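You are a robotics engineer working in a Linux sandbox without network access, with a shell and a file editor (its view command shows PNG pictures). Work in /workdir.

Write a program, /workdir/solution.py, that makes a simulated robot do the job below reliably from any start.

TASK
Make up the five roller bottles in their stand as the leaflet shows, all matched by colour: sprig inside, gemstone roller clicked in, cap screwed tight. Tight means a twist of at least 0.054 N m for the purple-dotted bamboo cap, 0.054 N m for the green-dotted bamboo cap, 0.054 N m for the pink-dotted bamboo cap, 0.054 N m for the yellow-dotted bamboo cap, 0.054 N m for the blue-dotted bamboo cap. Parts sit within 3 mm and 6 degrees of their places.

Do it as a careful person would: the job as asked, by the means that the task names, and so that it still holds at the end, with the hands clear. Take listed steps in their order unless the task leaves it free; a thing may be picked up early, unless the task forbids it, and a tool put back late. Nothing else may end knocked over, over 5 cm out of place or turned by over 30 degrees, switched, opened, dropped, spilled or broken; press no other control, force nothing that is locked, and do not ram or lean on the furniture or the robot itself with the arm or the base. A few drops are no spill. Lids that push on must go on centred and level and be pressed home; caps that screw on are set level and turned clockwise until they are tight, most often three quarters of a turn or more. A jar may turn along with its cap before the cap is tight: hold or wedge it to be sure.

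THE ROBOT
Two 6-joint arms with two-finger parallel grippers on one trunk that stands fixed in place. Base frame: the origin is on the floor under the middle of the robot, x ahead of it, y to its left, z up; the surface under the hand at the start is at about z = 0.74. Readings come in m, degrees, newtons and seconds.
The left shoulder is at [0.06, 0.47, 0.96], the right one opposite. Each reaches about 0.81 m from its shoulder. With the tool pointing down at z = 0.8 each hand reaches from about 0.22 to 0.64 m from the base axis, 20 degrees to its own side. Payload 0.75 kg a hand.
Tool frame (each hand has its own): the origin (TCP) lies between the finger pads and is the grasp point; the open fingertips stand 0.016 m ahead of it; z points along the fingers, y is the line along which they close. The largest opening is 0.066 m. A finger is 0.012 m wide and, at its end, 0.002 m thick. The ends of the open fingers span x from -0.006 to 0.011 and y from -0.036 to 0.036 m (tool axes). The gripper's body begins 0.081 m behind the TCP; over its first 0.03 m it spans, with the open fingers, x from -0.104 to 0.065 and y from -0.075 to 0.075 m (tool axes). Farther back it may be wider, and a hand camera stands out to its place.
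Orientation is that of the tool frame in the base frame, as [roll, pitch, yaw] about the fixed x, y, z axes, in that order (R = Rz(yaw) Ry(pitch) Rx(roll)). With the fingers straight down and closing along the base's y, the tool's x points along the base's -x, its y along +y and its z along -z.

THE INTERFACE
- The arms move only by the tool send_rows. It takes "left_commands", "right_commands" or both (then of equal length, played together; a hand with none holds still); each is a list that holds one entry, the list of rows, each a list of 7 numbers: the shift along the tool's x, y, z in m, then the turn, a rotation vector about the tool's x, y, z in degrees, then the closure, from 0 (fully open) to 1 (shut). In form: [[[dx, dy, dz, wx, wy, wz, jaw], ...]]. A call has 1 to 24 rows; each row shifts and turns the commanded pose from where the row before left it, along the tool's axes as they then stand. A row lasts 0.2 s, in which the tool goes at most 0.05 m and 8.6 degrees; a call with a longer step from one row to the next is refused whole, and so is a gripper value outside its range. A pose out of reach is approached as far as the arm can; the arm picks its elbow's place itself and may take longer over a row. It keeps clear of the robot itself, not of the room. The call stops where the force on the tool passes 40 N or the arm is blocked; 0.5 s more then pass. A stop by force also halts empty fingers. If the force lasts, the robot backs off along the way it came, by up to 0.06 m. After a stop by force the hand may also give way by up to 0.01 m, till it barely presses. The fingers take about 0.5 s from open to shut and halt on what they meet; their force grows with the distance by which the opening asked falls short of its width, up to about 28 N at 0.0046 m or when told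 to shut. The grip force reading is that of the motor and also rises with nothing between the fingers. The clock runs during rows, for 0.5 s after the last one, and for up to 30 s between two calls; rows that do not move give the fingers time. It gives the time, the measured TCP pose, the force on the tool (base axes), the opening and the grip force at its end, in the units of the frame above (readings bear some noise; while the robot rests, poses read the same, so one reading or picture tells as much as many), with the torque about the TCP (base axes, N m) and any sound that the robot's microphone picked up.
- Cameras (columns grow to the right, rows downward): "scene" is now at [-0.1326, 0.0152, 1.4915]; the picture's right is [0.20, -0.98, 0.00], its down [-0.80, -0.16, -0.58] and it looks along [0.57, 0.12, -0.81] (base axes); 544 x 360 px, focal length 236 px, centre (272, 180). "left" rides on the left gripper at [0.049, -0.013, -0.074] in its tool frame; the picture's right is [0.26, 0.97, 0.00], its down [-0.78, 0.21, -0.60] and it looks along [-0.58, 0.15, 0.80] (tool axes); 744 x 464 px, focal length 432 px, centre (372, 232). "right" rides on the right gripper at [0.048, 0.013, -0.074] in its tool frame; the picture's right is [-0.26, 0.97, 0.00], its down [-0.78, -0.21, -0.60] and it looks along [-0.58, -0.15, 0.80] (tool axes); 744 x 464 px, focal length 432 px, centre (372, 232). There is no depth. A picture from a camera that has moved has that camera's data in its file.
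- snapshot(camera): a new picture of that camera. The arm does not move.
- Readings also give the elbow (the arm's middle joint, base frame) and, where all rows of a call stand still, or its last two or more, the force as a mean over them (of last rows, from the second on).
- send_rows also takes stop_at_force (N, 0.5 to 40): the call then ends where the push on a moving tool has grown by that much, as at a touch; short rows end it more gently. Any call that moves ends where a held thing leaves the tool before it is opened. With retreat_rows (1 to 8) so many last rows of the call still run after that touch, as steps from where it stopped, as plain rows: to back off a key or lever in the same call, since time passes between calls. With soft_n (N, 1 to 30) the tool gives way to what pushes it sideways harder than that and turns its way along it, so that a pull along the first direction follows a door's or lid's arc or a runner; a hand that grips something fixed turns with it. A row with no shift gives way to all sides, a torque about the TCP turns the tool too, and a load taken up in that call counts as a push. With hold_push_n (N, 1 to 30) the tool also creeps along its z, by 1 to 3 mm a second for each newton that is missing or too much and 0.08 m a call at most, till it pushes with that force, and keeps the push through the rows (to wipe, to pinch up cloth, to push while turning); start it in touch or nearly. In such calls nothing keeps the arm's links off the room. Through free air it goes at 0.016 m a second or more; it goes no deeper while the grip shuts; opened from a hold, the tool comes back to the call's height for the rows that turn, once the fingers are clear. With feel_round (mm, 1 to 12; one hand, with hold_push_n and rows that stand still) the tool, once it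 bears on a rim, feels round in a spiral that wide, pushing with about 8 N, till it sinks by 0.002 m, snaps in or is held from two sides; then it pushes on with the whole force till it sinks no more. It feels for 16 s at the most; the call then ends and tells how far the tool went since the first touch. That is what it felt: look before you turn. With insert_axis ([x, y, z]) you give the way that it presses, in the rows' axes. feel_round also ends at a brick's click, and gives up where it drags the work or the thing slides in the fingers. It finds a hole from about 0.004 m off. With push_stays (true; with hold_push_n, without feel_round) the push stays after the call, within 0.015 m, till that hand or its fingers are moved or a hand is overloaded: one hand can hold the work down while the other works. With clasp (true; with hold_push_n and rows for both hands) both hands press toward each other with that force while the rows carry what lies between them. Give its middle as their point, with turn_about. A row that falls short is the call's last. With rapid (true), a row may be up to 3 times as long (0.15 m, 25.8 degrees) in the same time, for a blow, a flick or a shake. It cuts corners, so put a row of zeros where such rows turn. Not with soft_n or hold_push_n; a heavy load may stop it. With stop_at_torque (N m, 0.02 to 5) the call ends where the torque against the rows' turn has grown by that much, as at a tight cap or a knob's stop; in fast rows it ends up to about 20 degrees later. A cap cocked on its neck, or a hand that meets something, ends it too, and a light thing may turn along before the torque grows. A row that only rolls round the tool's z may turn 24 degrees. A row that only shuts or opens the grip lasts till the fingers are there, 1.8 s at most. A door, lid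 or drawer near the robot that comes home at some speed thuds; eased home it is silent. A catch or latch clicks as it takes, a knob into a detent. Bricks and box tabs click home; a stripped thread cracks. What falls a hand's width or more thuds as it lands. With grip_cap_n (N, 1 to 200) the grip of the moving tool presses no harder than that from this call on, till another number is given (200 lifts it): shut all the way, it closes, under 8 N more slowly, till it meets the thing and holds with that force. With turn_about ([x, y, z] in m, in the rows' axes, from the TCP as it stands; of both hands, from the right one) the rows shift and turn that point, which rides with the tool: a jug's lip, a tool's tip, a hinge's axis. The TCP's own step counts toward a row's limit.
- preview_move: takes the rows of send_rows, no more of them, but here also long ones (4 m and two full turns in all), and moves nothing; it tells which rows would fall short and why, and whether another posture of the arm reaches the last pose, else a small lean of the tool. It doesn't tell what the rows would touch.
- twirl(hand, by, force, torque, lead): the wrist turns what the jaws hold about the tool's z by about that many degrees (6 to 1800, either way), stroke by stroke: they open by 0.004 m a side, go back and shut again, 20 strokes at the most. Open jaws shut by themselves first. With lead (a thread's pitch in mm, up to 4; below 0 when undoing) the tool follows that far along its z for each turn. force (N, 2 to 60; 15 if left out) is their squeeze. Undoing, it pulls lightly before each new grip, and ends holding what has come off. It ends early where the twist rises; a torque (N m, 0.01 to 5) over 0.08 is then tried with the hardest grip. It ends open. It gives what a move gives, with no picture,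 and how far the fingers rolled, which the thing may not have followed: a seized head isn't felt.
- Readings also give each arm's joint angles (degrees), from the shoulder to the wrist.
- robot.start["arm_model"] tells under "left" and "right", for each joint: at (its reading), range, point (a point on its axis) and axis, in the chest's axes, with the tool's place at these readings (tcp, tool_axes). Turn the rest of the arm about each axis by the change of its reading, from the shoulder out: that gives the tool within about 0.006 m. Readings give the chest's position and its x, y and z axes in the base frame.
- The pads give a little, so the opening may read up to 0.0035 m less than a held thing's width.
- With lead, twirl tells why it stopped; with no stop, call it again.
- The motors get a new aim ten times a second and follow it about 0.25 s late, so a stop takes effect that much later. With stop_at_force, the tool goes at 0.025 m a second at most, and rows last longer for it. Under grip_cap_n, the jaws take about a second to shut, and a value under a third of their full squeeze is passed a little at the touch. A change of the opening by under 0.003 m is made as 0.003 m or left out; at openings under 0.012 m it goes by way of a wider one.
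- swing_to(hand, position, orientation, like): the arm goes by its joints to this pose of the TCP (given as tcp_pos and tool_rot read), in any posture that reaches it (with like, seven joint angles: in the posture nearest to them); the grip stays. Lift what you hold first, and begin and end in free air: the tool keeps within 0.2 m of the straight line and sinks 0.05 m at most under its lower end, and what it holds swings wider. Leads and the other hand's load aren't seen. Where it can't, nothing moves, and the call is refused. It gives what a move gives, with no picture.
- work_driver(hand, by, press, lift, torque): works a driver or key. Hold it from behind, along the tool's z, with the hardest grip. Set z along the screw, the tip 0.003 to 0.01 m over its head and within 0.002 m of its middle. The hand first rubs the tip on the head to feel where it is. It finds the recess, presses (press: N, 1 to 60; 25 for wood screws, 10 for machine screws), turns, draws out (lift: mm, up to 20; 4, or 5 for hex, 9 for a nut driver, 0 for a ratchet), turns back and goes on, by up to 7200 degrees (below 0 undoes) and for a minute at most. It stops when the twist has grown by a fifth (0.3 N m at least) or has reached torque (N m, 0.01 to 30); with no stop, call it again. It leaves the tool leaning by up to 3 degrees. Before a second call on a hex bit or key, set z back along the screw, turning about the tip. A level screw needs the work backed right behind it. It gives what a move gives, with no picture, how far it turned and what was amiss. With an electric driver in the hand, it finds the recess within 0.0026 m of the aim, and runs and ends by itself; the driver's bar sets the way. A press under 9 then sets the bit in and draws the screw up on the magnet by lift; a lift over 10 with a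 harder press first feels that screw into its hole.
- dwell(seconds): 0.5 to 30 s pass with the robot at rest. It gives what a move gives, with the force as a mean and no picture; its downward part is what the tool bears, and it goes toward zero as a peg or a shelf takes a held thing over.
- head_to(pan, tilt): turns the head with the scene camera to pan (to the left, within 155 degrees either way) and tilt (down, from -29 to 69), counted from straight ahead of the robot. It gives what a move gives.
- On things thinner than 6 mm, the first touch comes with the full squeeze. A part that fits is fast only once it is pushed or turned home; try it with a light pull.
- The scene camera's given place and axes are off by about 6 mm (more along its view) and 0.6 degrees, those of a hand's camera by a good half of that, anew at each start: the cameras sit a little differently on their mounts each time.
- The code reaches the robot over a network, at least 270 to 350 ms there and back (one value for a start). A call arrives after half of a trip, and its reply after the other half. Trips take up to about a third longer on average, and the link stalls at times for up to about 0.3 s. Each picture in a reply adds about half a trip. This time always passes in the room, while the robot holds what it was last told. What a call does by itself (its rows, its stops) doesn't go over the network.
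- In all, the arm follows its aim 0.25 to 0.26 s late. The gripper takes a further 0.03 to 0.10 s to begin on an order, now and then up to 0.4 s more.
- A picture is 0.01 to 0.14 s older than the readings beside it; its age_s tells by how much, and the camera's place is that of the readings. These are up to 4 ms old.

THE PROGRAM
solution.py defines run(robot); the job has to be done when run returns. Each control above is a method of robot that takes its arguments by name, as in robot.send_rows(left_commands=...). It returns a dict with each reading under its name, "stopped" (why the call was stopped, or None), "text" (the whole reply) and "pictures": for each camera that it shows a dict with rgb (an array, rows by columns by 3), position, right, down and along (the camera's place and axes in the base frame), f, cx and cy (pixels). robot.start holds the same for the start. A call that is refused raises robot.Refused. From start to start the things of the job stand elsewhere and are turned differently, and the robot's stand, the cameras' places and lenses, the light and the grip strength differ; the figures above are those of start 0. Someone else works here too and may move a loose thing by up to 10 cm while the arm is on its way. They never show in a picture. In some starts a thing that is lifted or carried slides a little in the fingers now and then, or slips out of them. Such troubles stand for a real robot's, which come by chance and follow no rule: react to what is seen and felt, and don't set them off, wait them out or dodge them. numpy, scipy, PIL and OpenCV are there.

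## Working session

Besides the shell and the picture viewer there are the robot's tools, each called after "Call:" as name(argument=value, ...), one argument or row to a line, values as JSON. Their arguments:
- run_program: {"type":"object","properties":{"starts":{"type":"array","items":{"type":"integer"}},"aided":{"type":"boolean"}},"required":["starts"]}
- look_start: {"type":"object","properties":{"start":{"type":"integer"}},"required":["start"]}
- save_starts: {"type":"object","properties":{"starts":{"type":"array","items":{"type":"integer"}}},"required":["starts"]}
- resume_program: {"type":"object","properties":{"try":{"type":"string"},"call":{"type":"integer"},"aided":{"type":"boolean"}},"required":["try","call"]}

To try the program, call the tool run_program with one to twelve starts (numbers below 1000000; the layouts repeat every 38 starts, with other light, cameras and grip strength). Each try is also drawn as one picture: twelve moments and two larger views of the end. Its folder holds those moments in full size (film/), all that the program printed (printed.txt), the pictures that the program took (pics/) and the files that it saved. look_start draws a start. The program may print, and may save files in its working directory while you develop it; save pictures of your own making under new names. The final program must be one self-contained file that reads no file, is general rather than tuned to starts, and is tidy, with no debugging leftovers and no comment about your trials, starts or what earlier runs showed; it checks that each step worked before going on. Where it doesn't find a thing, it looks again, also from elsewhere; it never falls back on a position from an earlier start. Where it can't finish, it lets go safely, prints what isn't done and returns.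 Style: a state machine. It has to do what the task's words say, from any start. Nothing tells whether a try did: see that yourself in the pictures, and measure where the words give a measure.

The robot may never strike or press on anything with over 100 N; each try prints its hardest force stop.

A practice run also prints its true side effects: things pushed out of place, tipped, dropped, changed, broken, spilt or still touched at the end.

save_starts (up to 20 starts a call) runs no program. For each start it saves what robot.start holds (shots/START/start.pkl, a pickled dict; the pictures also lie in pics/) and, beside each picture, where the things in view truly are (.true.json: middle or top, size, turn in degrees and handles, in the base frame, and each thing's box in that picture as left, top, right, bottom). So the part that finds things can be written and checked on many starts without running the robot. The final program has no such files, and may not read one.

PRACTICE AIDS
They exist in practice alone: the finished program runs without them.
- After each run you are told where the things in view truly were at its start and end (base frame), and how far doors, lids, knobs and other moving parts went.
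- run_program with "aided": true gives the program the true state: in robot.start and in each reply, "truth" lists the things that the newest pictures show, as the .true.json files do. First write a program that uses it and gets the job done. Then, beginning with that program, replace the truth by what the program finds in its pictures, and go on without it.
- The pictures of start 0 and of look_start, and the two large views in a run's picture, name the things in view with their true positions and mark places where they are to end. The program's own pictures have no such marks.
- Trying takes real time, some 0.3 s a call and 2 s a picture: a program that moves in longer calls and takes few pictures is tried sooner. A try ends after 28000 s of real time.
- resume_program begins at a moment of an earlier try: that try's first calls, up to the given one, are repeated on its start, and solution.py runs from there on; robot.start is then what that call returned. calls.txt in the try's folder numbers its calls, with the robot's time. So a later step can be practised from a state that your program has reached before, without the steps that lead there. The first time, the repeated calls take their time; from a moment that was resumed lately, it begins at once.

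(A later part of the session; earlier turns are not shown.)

View /workdir/v/a.png

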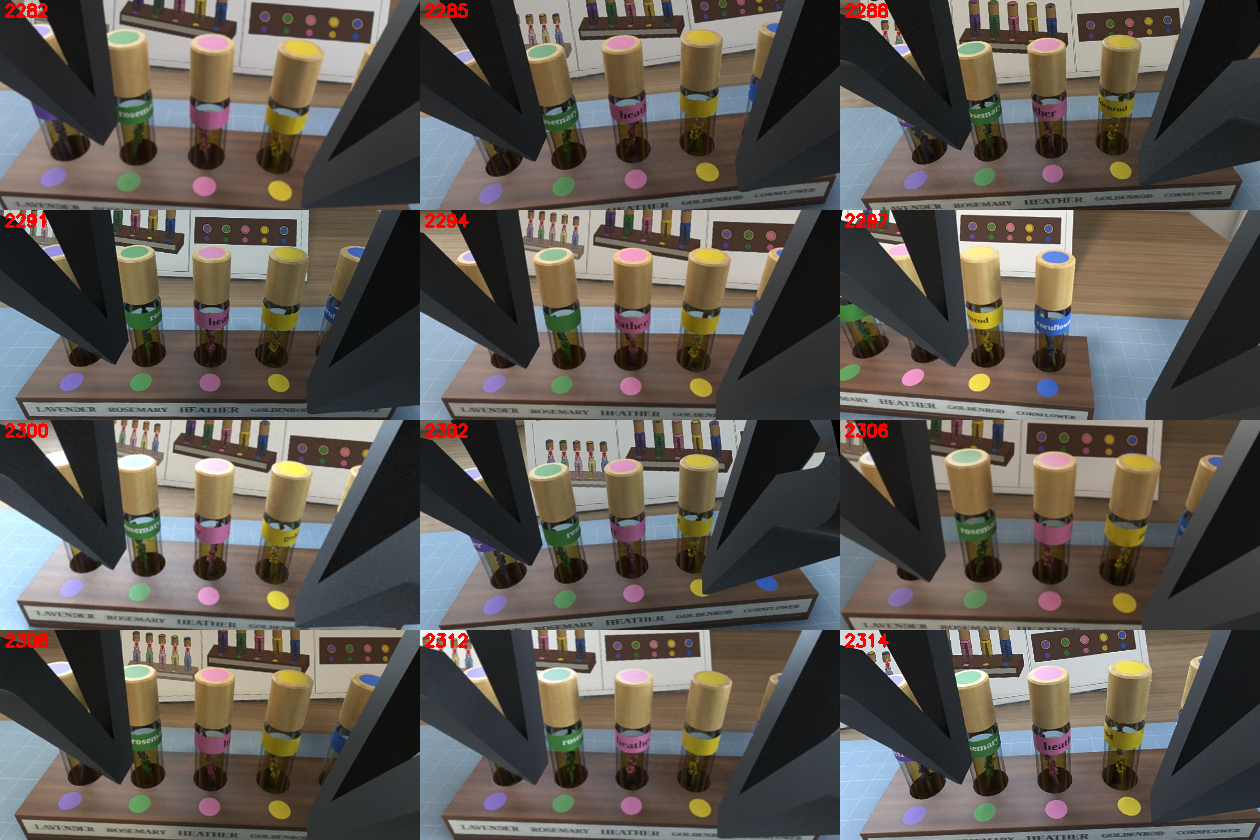

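```bash
cd /workdir && sed -n 1,120p solution.py; cat lg.sh; cat endv.py; ls runs | tail -20
```

```text
"""Makes up five roller bottles in their stand: bottles, then sprigs, rollers and caps, all matched by colour.

The hand cameras calibrate the soft arms on the work board's grid and find the parts by their outlines.
A state machine (Job) takes each part to its place, checks it there and recovers from whatever went amiss.
"""
import collections
import contextlib
import enum
import itertools
import re

import cv2
import numpy as np
from scipy.optimize import minimize
from scipy.spatial.transform import Rotation

# ---------------------------------------------------------------- poses and the arms' kinematics

UP = np.array([0.0, 0.0, 1.0])
SHOULDER = {"left": np.array([0.06, 0.47, 0.96]), "right": np.array([0.06, -0.47, 0.96])}
MIRROR = {"left": -1.0, "right": 1.0}
UPPER, FORE, HAND = np.hypot(0.0595, 0.3), 0.3, 0.1998
BEND = np.degrees(np.arctan2(0.0595, 0.3))
LOW = np.array([-175.0, -104.0, 2.0, -175.0, -105.0, -175.0])
HIGH = np.array([175.0, 70.0, 178.0, 175.0, 126.0, 175.0])


def unit(v):
    v = np.asarray(v, float)
    return v / (np.linalg.norm(v) + 1e-12)


def turn(axis, degrees):
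    return Rotation.from_rotvec(unit(axis) * np.radians(degrees)).as_matrix()


def rot_y(degrees):
    c, s = np.cos(np.radians(degrees)), np.sin(np.radians(degrees))
    return np.array([[c, 0, s], [0, 1, 0], [-s, 0, c]])


def rot_z(degrees):
    c, s = np.cos(np.radians(degrees)), np.sin(np.radians(degrees))
    return np.array([[c, -s, 0], [s, c, 0], [0, 0, 1]])


def rotvec(R):
    return Rotation.from_matrix(R).as_rotvec(degrees=True)


def from_rotvec(w):
    return Rotation.from_rotvec(w, degrees=True).as_matrix()


def pose(R, p):
    T = np.eye(4)
    T[:3, :3], T[:3, 3] = R, p
    return T


def about(point, R):
    return pose(R, point - R @ point)


def inverse(T):
    return pose(T[:3, :3].T, -T[:3, :3].T @ T[:3, 3])


def apply(T, p):
    return np.asarray(p) @ T[:3, :3].T + T[:3, 3]


def forward(side, q):
    s = MIRROR[side]
    R1 = rot_z(s * q[0])
    elbow = SHOULDER[side] + R1 @ rot_y(q[1]) @ [0.0595, 0, 0.3]
    R3 = R1 @ rot_y(q[1] + q[2])
    wrist = elbow + R3[:, 2] * FORE
    R = R3 @ rot_z(s * q[3]) @ rot_y(q[4]) @ rot_z(s * q[5])
    return pose(R, wrist + R[:, 2] * HAND)


def joints_for(side, T):
    """Both wrist postures (elbow up) for a tool pose; empty if it is out of reach."""
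    s = MIRROR[side]
    w = T[:3, 3] - T[:3, 2] * HAND - SHOULDER[side]
    d = np.linalg.norm(w)
    c = (d * d - UPPER ** 2 - FORE ** 2) / (2 * UPPER * FORE)
    if abs(c) > 1:
        return []
    knee = np.arccos(c)
    q1 = np.degrees(np.arctan2(w[1], w[0]))
    lean = np.arctan2(np.hypot(w[0], w[1]), w[2]) - np.arctan2(FORE * np.sin(knee), UPPER + FORE * c)
    q2, q3 = np.degrees(lean) - BEND, np.degrees(knee) + BEND
    M = (rot_z(q1) @ rot_y(q2 + q3)).T @ T[:3, :3]
    out = []
    for flip in (1, -1):
        q5 = flip * np.degrees(np.arccos(np.clip(M[2, 2], -1, 1)))
        q4 = np.degrees(np.arctan2(flip * M[1, 2], flip * M[0, 2]))
        q6 = np.degrees(np.arctan2(flip * M[2, 1], -flip * M[2, 0]))
        out.append(np.array([s * q1, q2, q3, s * q4, q5, s * q6]))
    return out


def tool_axes(heading, lean, roll=0.0):
    """Fingers leaning `lean` degrees from straight down toward `heading`; roll 0 has the camera underneath."""
    return rot_z(heading) @ rot_y(180 - lean) @ rot_z(roll)


# ---------------------------------------------------------------- pictures and the work board
# Places are given in the board's frame: origin in the middle of its top, x away from the robot, y to the left.

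BOARD_TOP, TABLE, CELL = 0.749, -0.009, 0.02
BOARD_TINT = np.array([0.865, 1.0, 1.12])
BOARD = (np.array([-0.14, -0.32, TABLE]), np.array([0.14, 0.32, 0.0]))
STAND = (np.array([0.008, -0.122, 0.0]), np.array([0.072, 0.122, 0.028]))
SPRIG_STRIP = (np.array([-0.09, 0.116, 0.0]), np.array([-0.06, 0.3, 0.018]))
ROLLER_STRIP = (np.array([-0.09, -0.3, 0.0]), np.array([-0.06, -0.116, 0.012]))


#!/bin/bash
# lg.sh RUN from to [grep -v pattern]
awk -v a=$2 -v b=$3 '/^[0-9]+ /{n=$1} n>=a && n<=b' /workdir/runs/$1/log.txt | grep -v "MOVED${4:+\\|$4}" | cut -c1-${W:-200}
import sys,glob,os,json,cv2,numpy as np
tiles=[]
for d in sorted(glob.glob(f'runs/{sys.argv[1]}_start*')):
    fs=sorted(glob.glob(d+'/pics/*.png'),key=lambda f:int(os.path.basename(f).split('_')[0]))
    best=None
    for f in fs[-5:]:
        c=json.load(open(f[:-3]+'json'));c=c.get('camera',c) if isinstance(c.get('camera',c),dict) else c
        p,r,dn,al=(np.array(c[k]) for k in('position','right','down','along'))
        t=p+al*((0.81-p[2])/al[2])
        rank=fs[-5:].index(f)
        im=cv2.imread(f)
        a,b=np.meshgrid(np.linspace(-0.14,0.14,420),np.linspace(0.075,-0.065,210))
        up=np.array([0.5,0,0.866])
        P=t+a[...,None]*np.array([0,-1,0])+b[...,None]*up-p
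        uv=np.stack([P@r,P@dn],-1)/(P@al)[...,None]*c.get('f',432)+[372,232]
        tile=cv2.remap(im,uv.astype(np.float32),None,cv2.INTER_LINEAR)
        score=(tile.sum(-1)>40).mean()-0.12*abs(rank-2)
        if best is None or score>best[0]: best=(score,tile)
    cv2.putText(best[1],d.split('start')[1],(4,16),0,0.55,(0,0,255),2);tiles.append(best[1])
while len(tiles)%3: tiles.append(0*tiles[0])
cv2.imwrite('v/a.png',np.vstack([np.hstack(tiles[i:i+3]) for i in range(0,len(tiles),3)]))
051_start2293
051_start2296
051_start2299
051_start2303
051_start2305
051_start2309
051_start2311
051_start2317
052_start2282
052_start2285
052_start2288
052_start2291
052_start2294
052_start2297
052_start2300
052_start2302
052_start2306
052_start2308
052_start2312
052_start2314
```

Call:
run_program(
  starts=[2315,2316,2322],
)

```text
start 2315: the program ran to its end; ended at 2860 s after 1662 calls; force stops 0; side effects: none; picture: runs/053_start2315/film.png
truly, at the start (base frame, m): lavender roller bottle middle [0.451, 0.407, 0.784], turned -15.0 degrees; lavender sprig middle [0.4, 0.279, 0.78], turned -90.0 degrees; rosemary roller bottle middle [0.559, 0.341, 0.793], turned -70.0 degrees; rosemary sprig middle [0.4, 0.171, 0.78], turned -90.0 degrees; heather roller bottle middle [0.56, 0.2, 0.793], turned -88.0 degrees; heather sprig middle [0.4, 0.243, 0.78], turned -90.0 degrees; goldenrod roller bottle middle [0.451, 0.255, 0.793], turned -127.0 degrees; goldenrod sprig middle [0.4, 0.315, 0.78], turned -90.0 degrees; cornflower roller bottle middle [0.605, 0.27, 0.793], turned -98.0 degrees; cornflower sprig middle [0.4, 0.207, 0.78], turned -90.0 degrees; amethyst roller ball middle [0.4, 0.093, 0.756], turned 119.0 degrees; purple-dotted bamboo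 cap middle [0.56, -0.13, 0.764], turned -90.0 degrees; green-dotted bamboo cap middle [0.565, -0.24, 0.764], turned -90.0 degrees; rose quartz roller ball middle [0.437, -0.281, 0.756], turned 162.0 degrees; pink-dotted bamboo cap middle [0.495, -0.215, 0.764], turned -90.0 degrees; citrine roller ball middle [0.425, -0.338, 0.747], turned -118.0 degrees
truly, at the end (base frame, m): lavender roller bottle middle [0.52, 0.125, 0.799], turned 142.0 degrees; rosemary roller bottle middle [0.52, 0.08, 0.799], turned -144.0 degrees; heather roller bottle middle [0.519, 0.033, 0.799], turned -137.0 degrees; heather sprig middle [0.519, 0.031, 0.79], turned -11.0 degrees; goldenrod roller bottle middle [0.519, -0.012, 0.799], turned -81.0 degrees; goldenrod sprig middle [0.517, -0.012, 0.79], turned -41.0 degrees; cornflower roller bottle middle [0.519, -0.057, 0.799], turned 103.0 degrees; cornflower sprig middle [0.519, -0.058, 0.79], turned -3.0 degrees; purple-dotted bamboo cap middle [0.52, 0.125, 0.847], turned -99.0 degrees; green-dotted bamboo cap middle [0.52, 0.08, 0.846], turned -85.0 degrees; pink-dotted bamboo cap middle [0.519, 0.033, 0.846], turned -47.0 degrees; yellow-dotted bamboo cap middle [0.519, -0.012, 0.846], turned -6.0 degrees; blue-dotted bamboo cap middle [0.519, -0.057, 0.846], turned 1.0 degrees; candle cup middle [0.58, 0.495, 0.766], turned -90.0 degrees; cream candle middle [0.57, 0.648, 0.799], turned -90.0 degrees; drip dish middle [0.58, 0.57, 0.756], turned -90.0 degrees
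All five bottles are made up.

start 2316: the program ran to its end; ended at 3376 s after 1936 calls; force stops 0; side effects: none; picture: runs/053_start2316/film.png
truly, at the start (base frame, m): lavender roller bottle middle [0.506, 0.375, 0.793], turned 12.0 degrees; lavender sprig middle [0.4, 0.329, 0.78], turned -90.0 degrees; rosemary roller bottle middle [0.61, 0.389, 0.793], turned -36.0 degrees; rosemary sprig middle [0.4, 0.221, 0.78], turned -90.0 degrees; heather roller bottle middle [0.532, 0.258, 0.793], turned -31.0 degrees; heather sprig middle [0.4, 0.293, 0.78], turned -90.0 degrees; goldenrod roller bottle middle [0.476, 0.308, 0.793], turned 85.0 degrees; goldenrod sprig middle [0.4, 0.365, 0.78], turned -90.0 degrees; cornflower roller bottle middle [0.551, 0.313, 0.793], turned -63.0 degrees; cornflower sprig middle [0.4, 0.257, 0.78], turned -90.0 degrees; amethyst roller ball middle [0.379, -0.28, 0.747], turned -143.0 degrees; purple-dotted bamboo cap middle [0.536, -0.093, 0.76], turned 84.0 degrees; green-dotted bamboo cap middle [0.594, -0.263, 0.752], turned -162.0 degrees; pink-dotted bamboo cap middle [0.53, -0.273, 0.752], turned -60.0 degrees; yellow-dotted bamboo cap middle [0.602, -0.111, 0.761], turned 64.0 degrees; blue-dotted bamboo cap middle [0.485, -0.071, 0.761], turned 3.0 degrees
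truly, at the end (base frame, m): lavender roller bottle middle [0.522, 0.178, 0.799], turned 58.0 degrees; rosemary roller bottle middle [0.521, 0.131, 0.799], turned -107.0 degrees; rosemary sprig middle [0.522, 0.131, 0.79], turned -80.0 degrees; heather roller bottle middle [0.521, 0.085, 0.799], turned -105.0 degrees; heather sprig middle [0.521, 0.085, 0.789], turned 54.0 degrees; goldenrod roller bottle middle [0.522, 0.041, 0.799], turned 138.0 degrees; goldenrod sprig middle [0.522, 0.04, 0.789], turned -48.0 degrees; cornflower roller bottle middle [0.523, -0.005, 0.799], turned -75.0 degrees; cornflower sprig middle [0.522, -0.005, 0.789], turned -68.0 degrees; purple-dotted bamboo cap middle [0.522, 0.178, 0.846], turned 173.0 degrees; green-dotted bamboo cap middle [0.521, 0.131, 0.846], turned -161.0 degrees; pink-dotted bamboo cap middle [0.521, 0.085, 0.846], turned 22.0 degrees; yellow-dotted bamboo cap middle [0.522, 0.041, 0.846], turned -53.0 degrees; blue-dotted bamboo cap middle [0.523, -0.005, 0.846], turned -113.0 degrees; candle cup middle [0.58, 0.545, 0.766], turned -90.0 degrees
pick (yellow roller): it isn't where it was
pick (yellow roller): the fingers didn't get round the part
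All five bottles are made up.

start 2322: the program ran to its end; ended at 2766 s after 1695 calls; force stops 0; side effects: none; picture: runs/053_start2322/film.png
truly, at the start (base frame, m): lavender roller bottle middle [0.426, 0.357, 0.793], turned -15.0 degrees; lavender sprig middle [0.35, 0.329, 0.78], turned -90.0 degrees; rosemary roller bottle middle [0.539, 0.39, 0.793], turned 92.0 degrees; rosemary sprig middle [0.35, 0.221, 0.78], turned -90.0 degrees; heather roller bottle middle [0.538, 0.262, 0.793], turned 114.0 degrees; heather sprig middle [0.35, 0.293, 0.78], turned -90.0 degrees; goldenrod roller bottle middle [0.44, 0.275, 0.793], turned -77.0 degrees; goldenrod sprig middle [0.35, 0.365, 0.78], turned -90.0 degrees; cornflower roller bottle middle [0.505, 0.318, 0.793], turned 100.0 degrees; cornflower sprig middle [0.35, 0.257, 0.78], turned -90.0 degrees; amethyst roller ball middle [0.545, -0.175, 0.756], turned 65.0 degrees; purple-dotted bamboo cap middle [0.552, -0.063, 0.76], turned 65.0 degrees; jade roller ball middle [0.357, -0.256, 0.747], turned -90.0 degrees; green-dotted bamboo cap middle [0.543, -0.279, 0.752], turned -91.0 degrees; pink-dotted bamboo cap middle [0.404, -0.22, 0.761], turned -14.0 degrees; citrine roller ball middle [0.4, 0.128, 0.756], turned 103.0 degrees
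truly, at the end (base frame, m): lavender roller bottle middle [0.472, 0.178, 0.799], turned 25.0 degrees; lavender sprig middle [0.474, 0.178, 0.789], turned -28.0 degrees; rosemary roller bottle middle [0.471, 0.132, 0.799], turned 13.0 degrees; rosemary sprig middle [0.472, 0.132, 0.789], turned -53.0 degrees; heather roller bottle middle [0.47, 0.086, 0.799], turned 42.0 degrees; heather sprig middle [0.471, 0.087, 0.789], turned -139.0 degrees; goldenrod roller bottle middle [0.47, 0.041, 0.799], turned -26.0 degrees; goldenrod sprig middle [0.47, 0.041, 0.789], turned 163.0 degrees; cornflower roller bottle middle [0.47, -0.006, 0.799], turned 129.0 degrees; cornflower sprig middle [0.469, -0.006, 0.789], turned -36.0 degrees; purple-dotted bamboo cap middle [0.472, 0.178, 0.846], turned 122.0 degrees; green-dotted bamboo cap middle [0.471, 0.132, 0.846], turned -179.0 degrees; pink-dotted bamboo cap middle [0.47, 0.086, 0.846], turned 19.0 degrees; yellow-dotted bamboo cap middle [0.47, 0.041, 0.846], turned 54.0 degrees; blue-dotted bamboo cap middle [0.47, -0.006, 0.846], turned 8.0 degrees; candle cup middle [0.53, 0.545, 0.766], turned -90.0 degrees
All five bottles are made up.
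```

```bash
cd /workdir && cmp solution.py final_052.py && echo same && python endv.py 053 && grep -nE "open\(|pickle|imread|imwrite|truth|dev\(" solution.py; for d in runs/052_start* runs/053_start*; do echo "== $d"; cat $d/printed.txt; done
```

```text
same
496:    def open(self, width=OPENING):
509:            self.open(width)
512:            self.open(0.0115)
1180:    def is_open(self, spot):
1708:        self.arm.open(self.grasp.width + 0.008)
1833:                arm.open()
1927:        arm.open(opening)
1932:        arm.open(arm.width + 2 * gap)
1969:            arm.open()
== runs/052_start2282
insert (yellow bottle): it doesn't go down
All five bottles are made up.
== runs/052_start2285
All five bottles are made up.
== runs/052_start2288
All five bottles are made up.
== runs/052_start2291
pick (blue roller): the fingers didn't get round the part
pick (blue roller): the fingers didn't get round the part
pick (blue roller): the fingers didn't get round the part
pick (a cap): it isn't where it was
All five bottles are made up.
== runs/052_start2294
All five bottles are made up.
== runs/052_start2297
pick (yellow roller): it isn't where it was
plan (yellow roller): there is no way to take it
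All five bottles are made up.
== runs/052_start2300
All five bottles are made up.
== runs/052_start2302
All five bottles are made up.
== runs/052_start2306
All five bottles are made up.
== runs/052_start2308
pick (pink roller): it isn't where it was
All five bottles are made up.
== runs/052_start2312
All five bottles are made up.
== runs/052_start2314
screw (pink cap): the fingers didn't get round the part
All five bottles are made up.
== runs/053_start2315
All five bottles are made up.
== runs/053_start2316
pick (yellow roller): it isn't where it was
pick (yellow roller): the fingers didn't get round the part
All five bottles are made up.
== runs/053_start2322
All five bottles are made up.
```

View /workdir/runs/053_start2315/film.png

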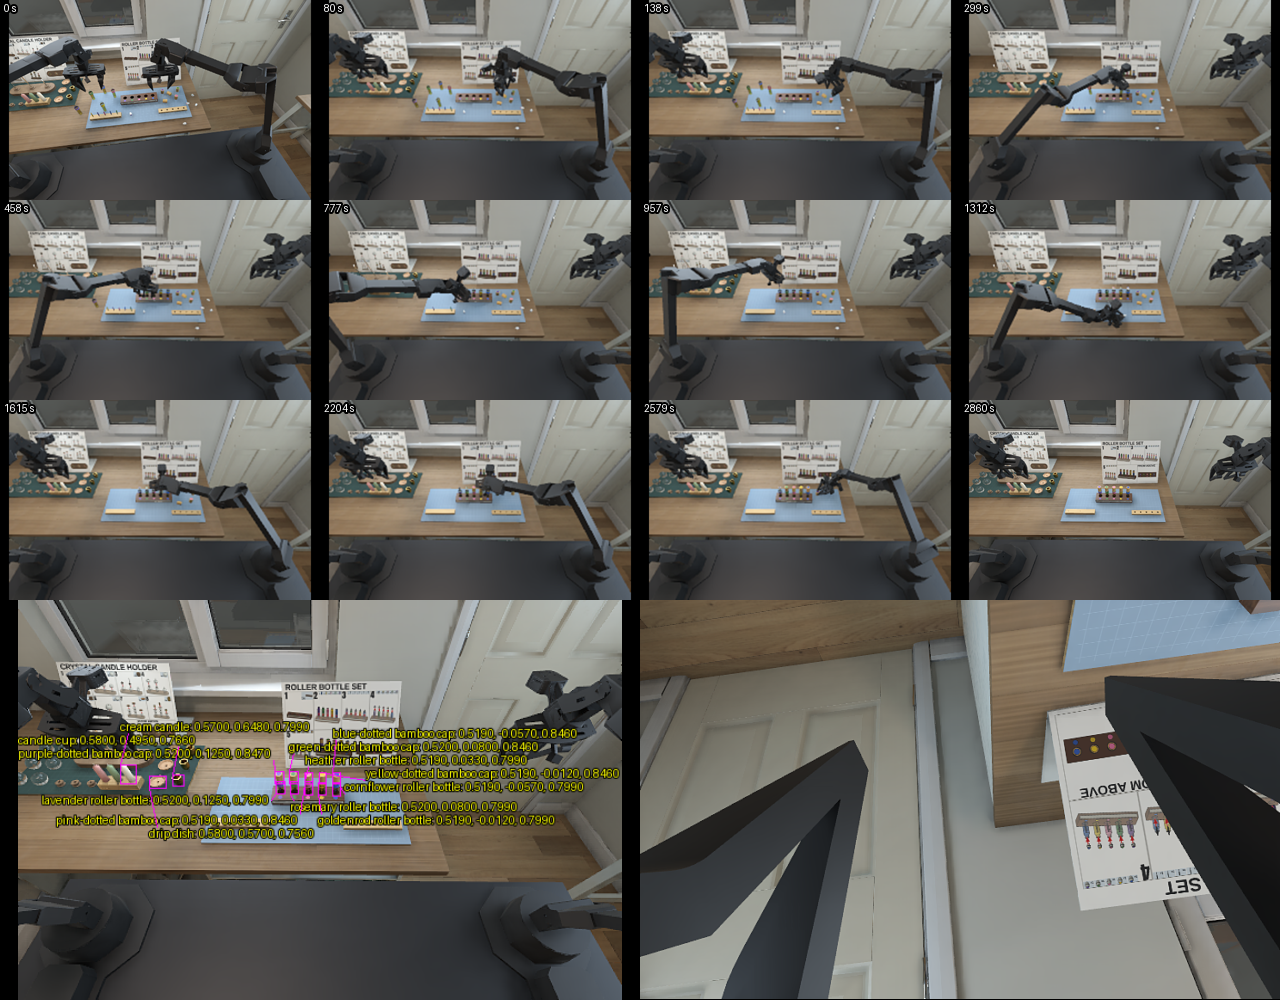

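```bash
cd /workdir && python - <<'E'
import glob,os,cv2,numpy as np
rows=[]
for d in sorted(glob.glob('runs/053_start*')):
    fs=sorted(glob.glob(d+'/pics/*.png'),key=lambda f:int(os.path.basename(f).split('_')[0]))[-5:]
    print(d,[os.path.basename(f) for f in fs])
    t=[]
    for f in fs[:3]:
        im=cv2.resize(cv2.imread(f),(744,464))[40:340,110:640]
        im=np.clip(255*(im/255.)**0.7,0,255).astype(np.uint8)
        cv2.putText(im,d.split('start')[1],(4,16),0,0.55,(0,0,255),2);t.append(im)
    rows.append(np.hstack(t))
cv2.imwrite('v/b.png',np.vstack(rows))
E
```

```text
runs/053_start2315 ['1718_left.png', '1721_left.png', '1724_left.png', '1727_left.png', '1732_left.png']
runs/053_start2316 ['2000_left.png', '2003_left.png', '2006_left.png', '2009_left.png', '2012_left.png']
runs/053_start2322 ['1755_left.png', '1758_left.png', '1761_left.png', '1764_left.png', '1767_left.png']
```

View /workdir/v/b.png

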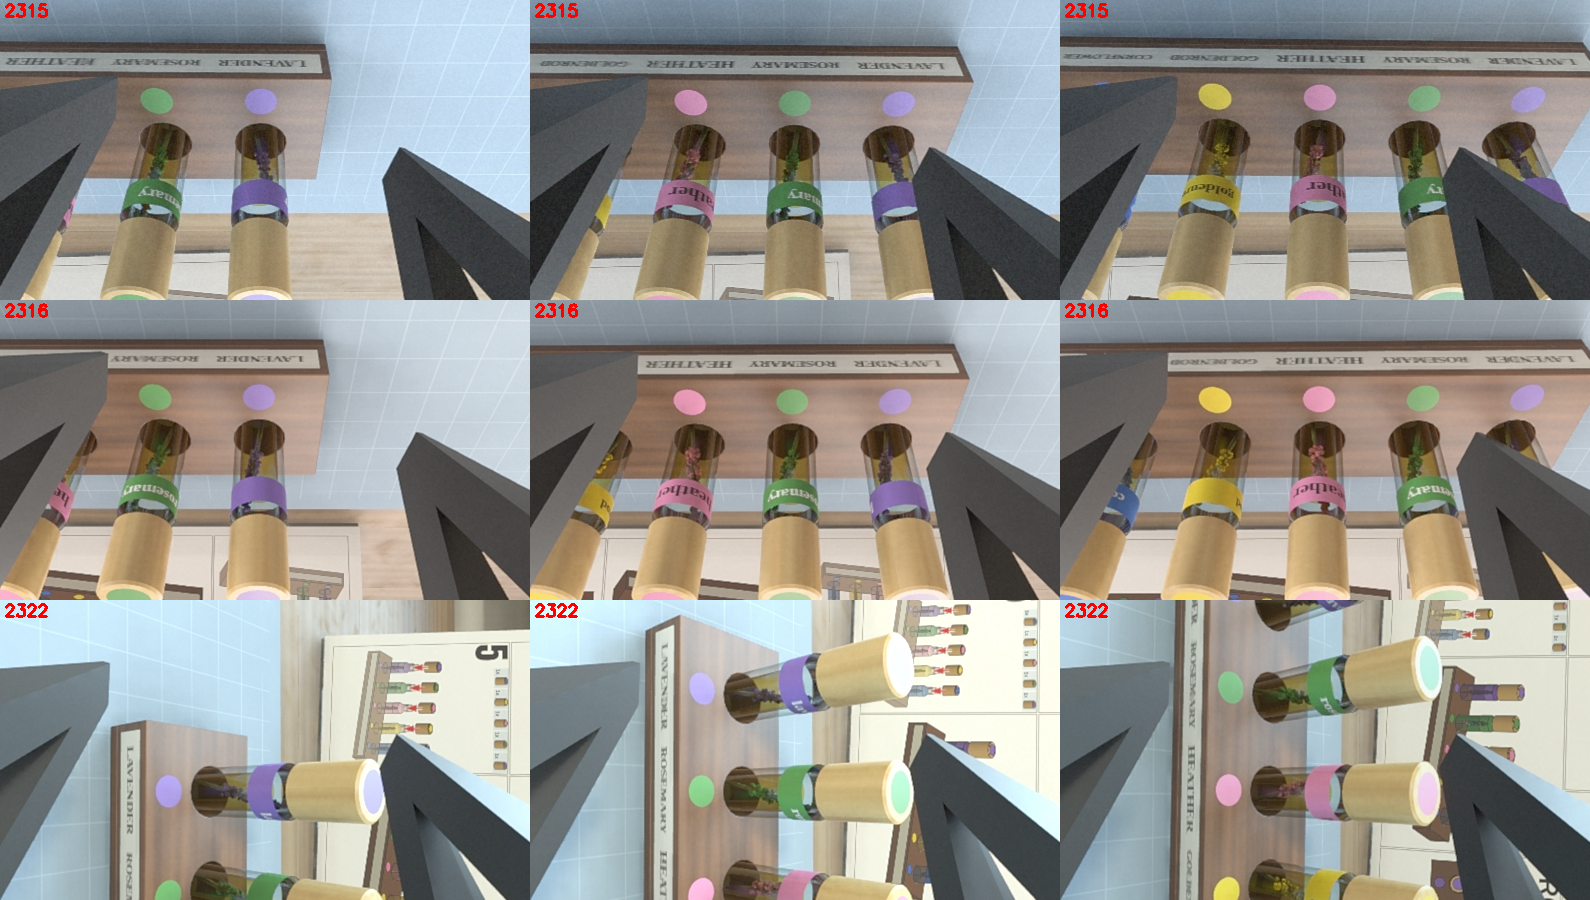

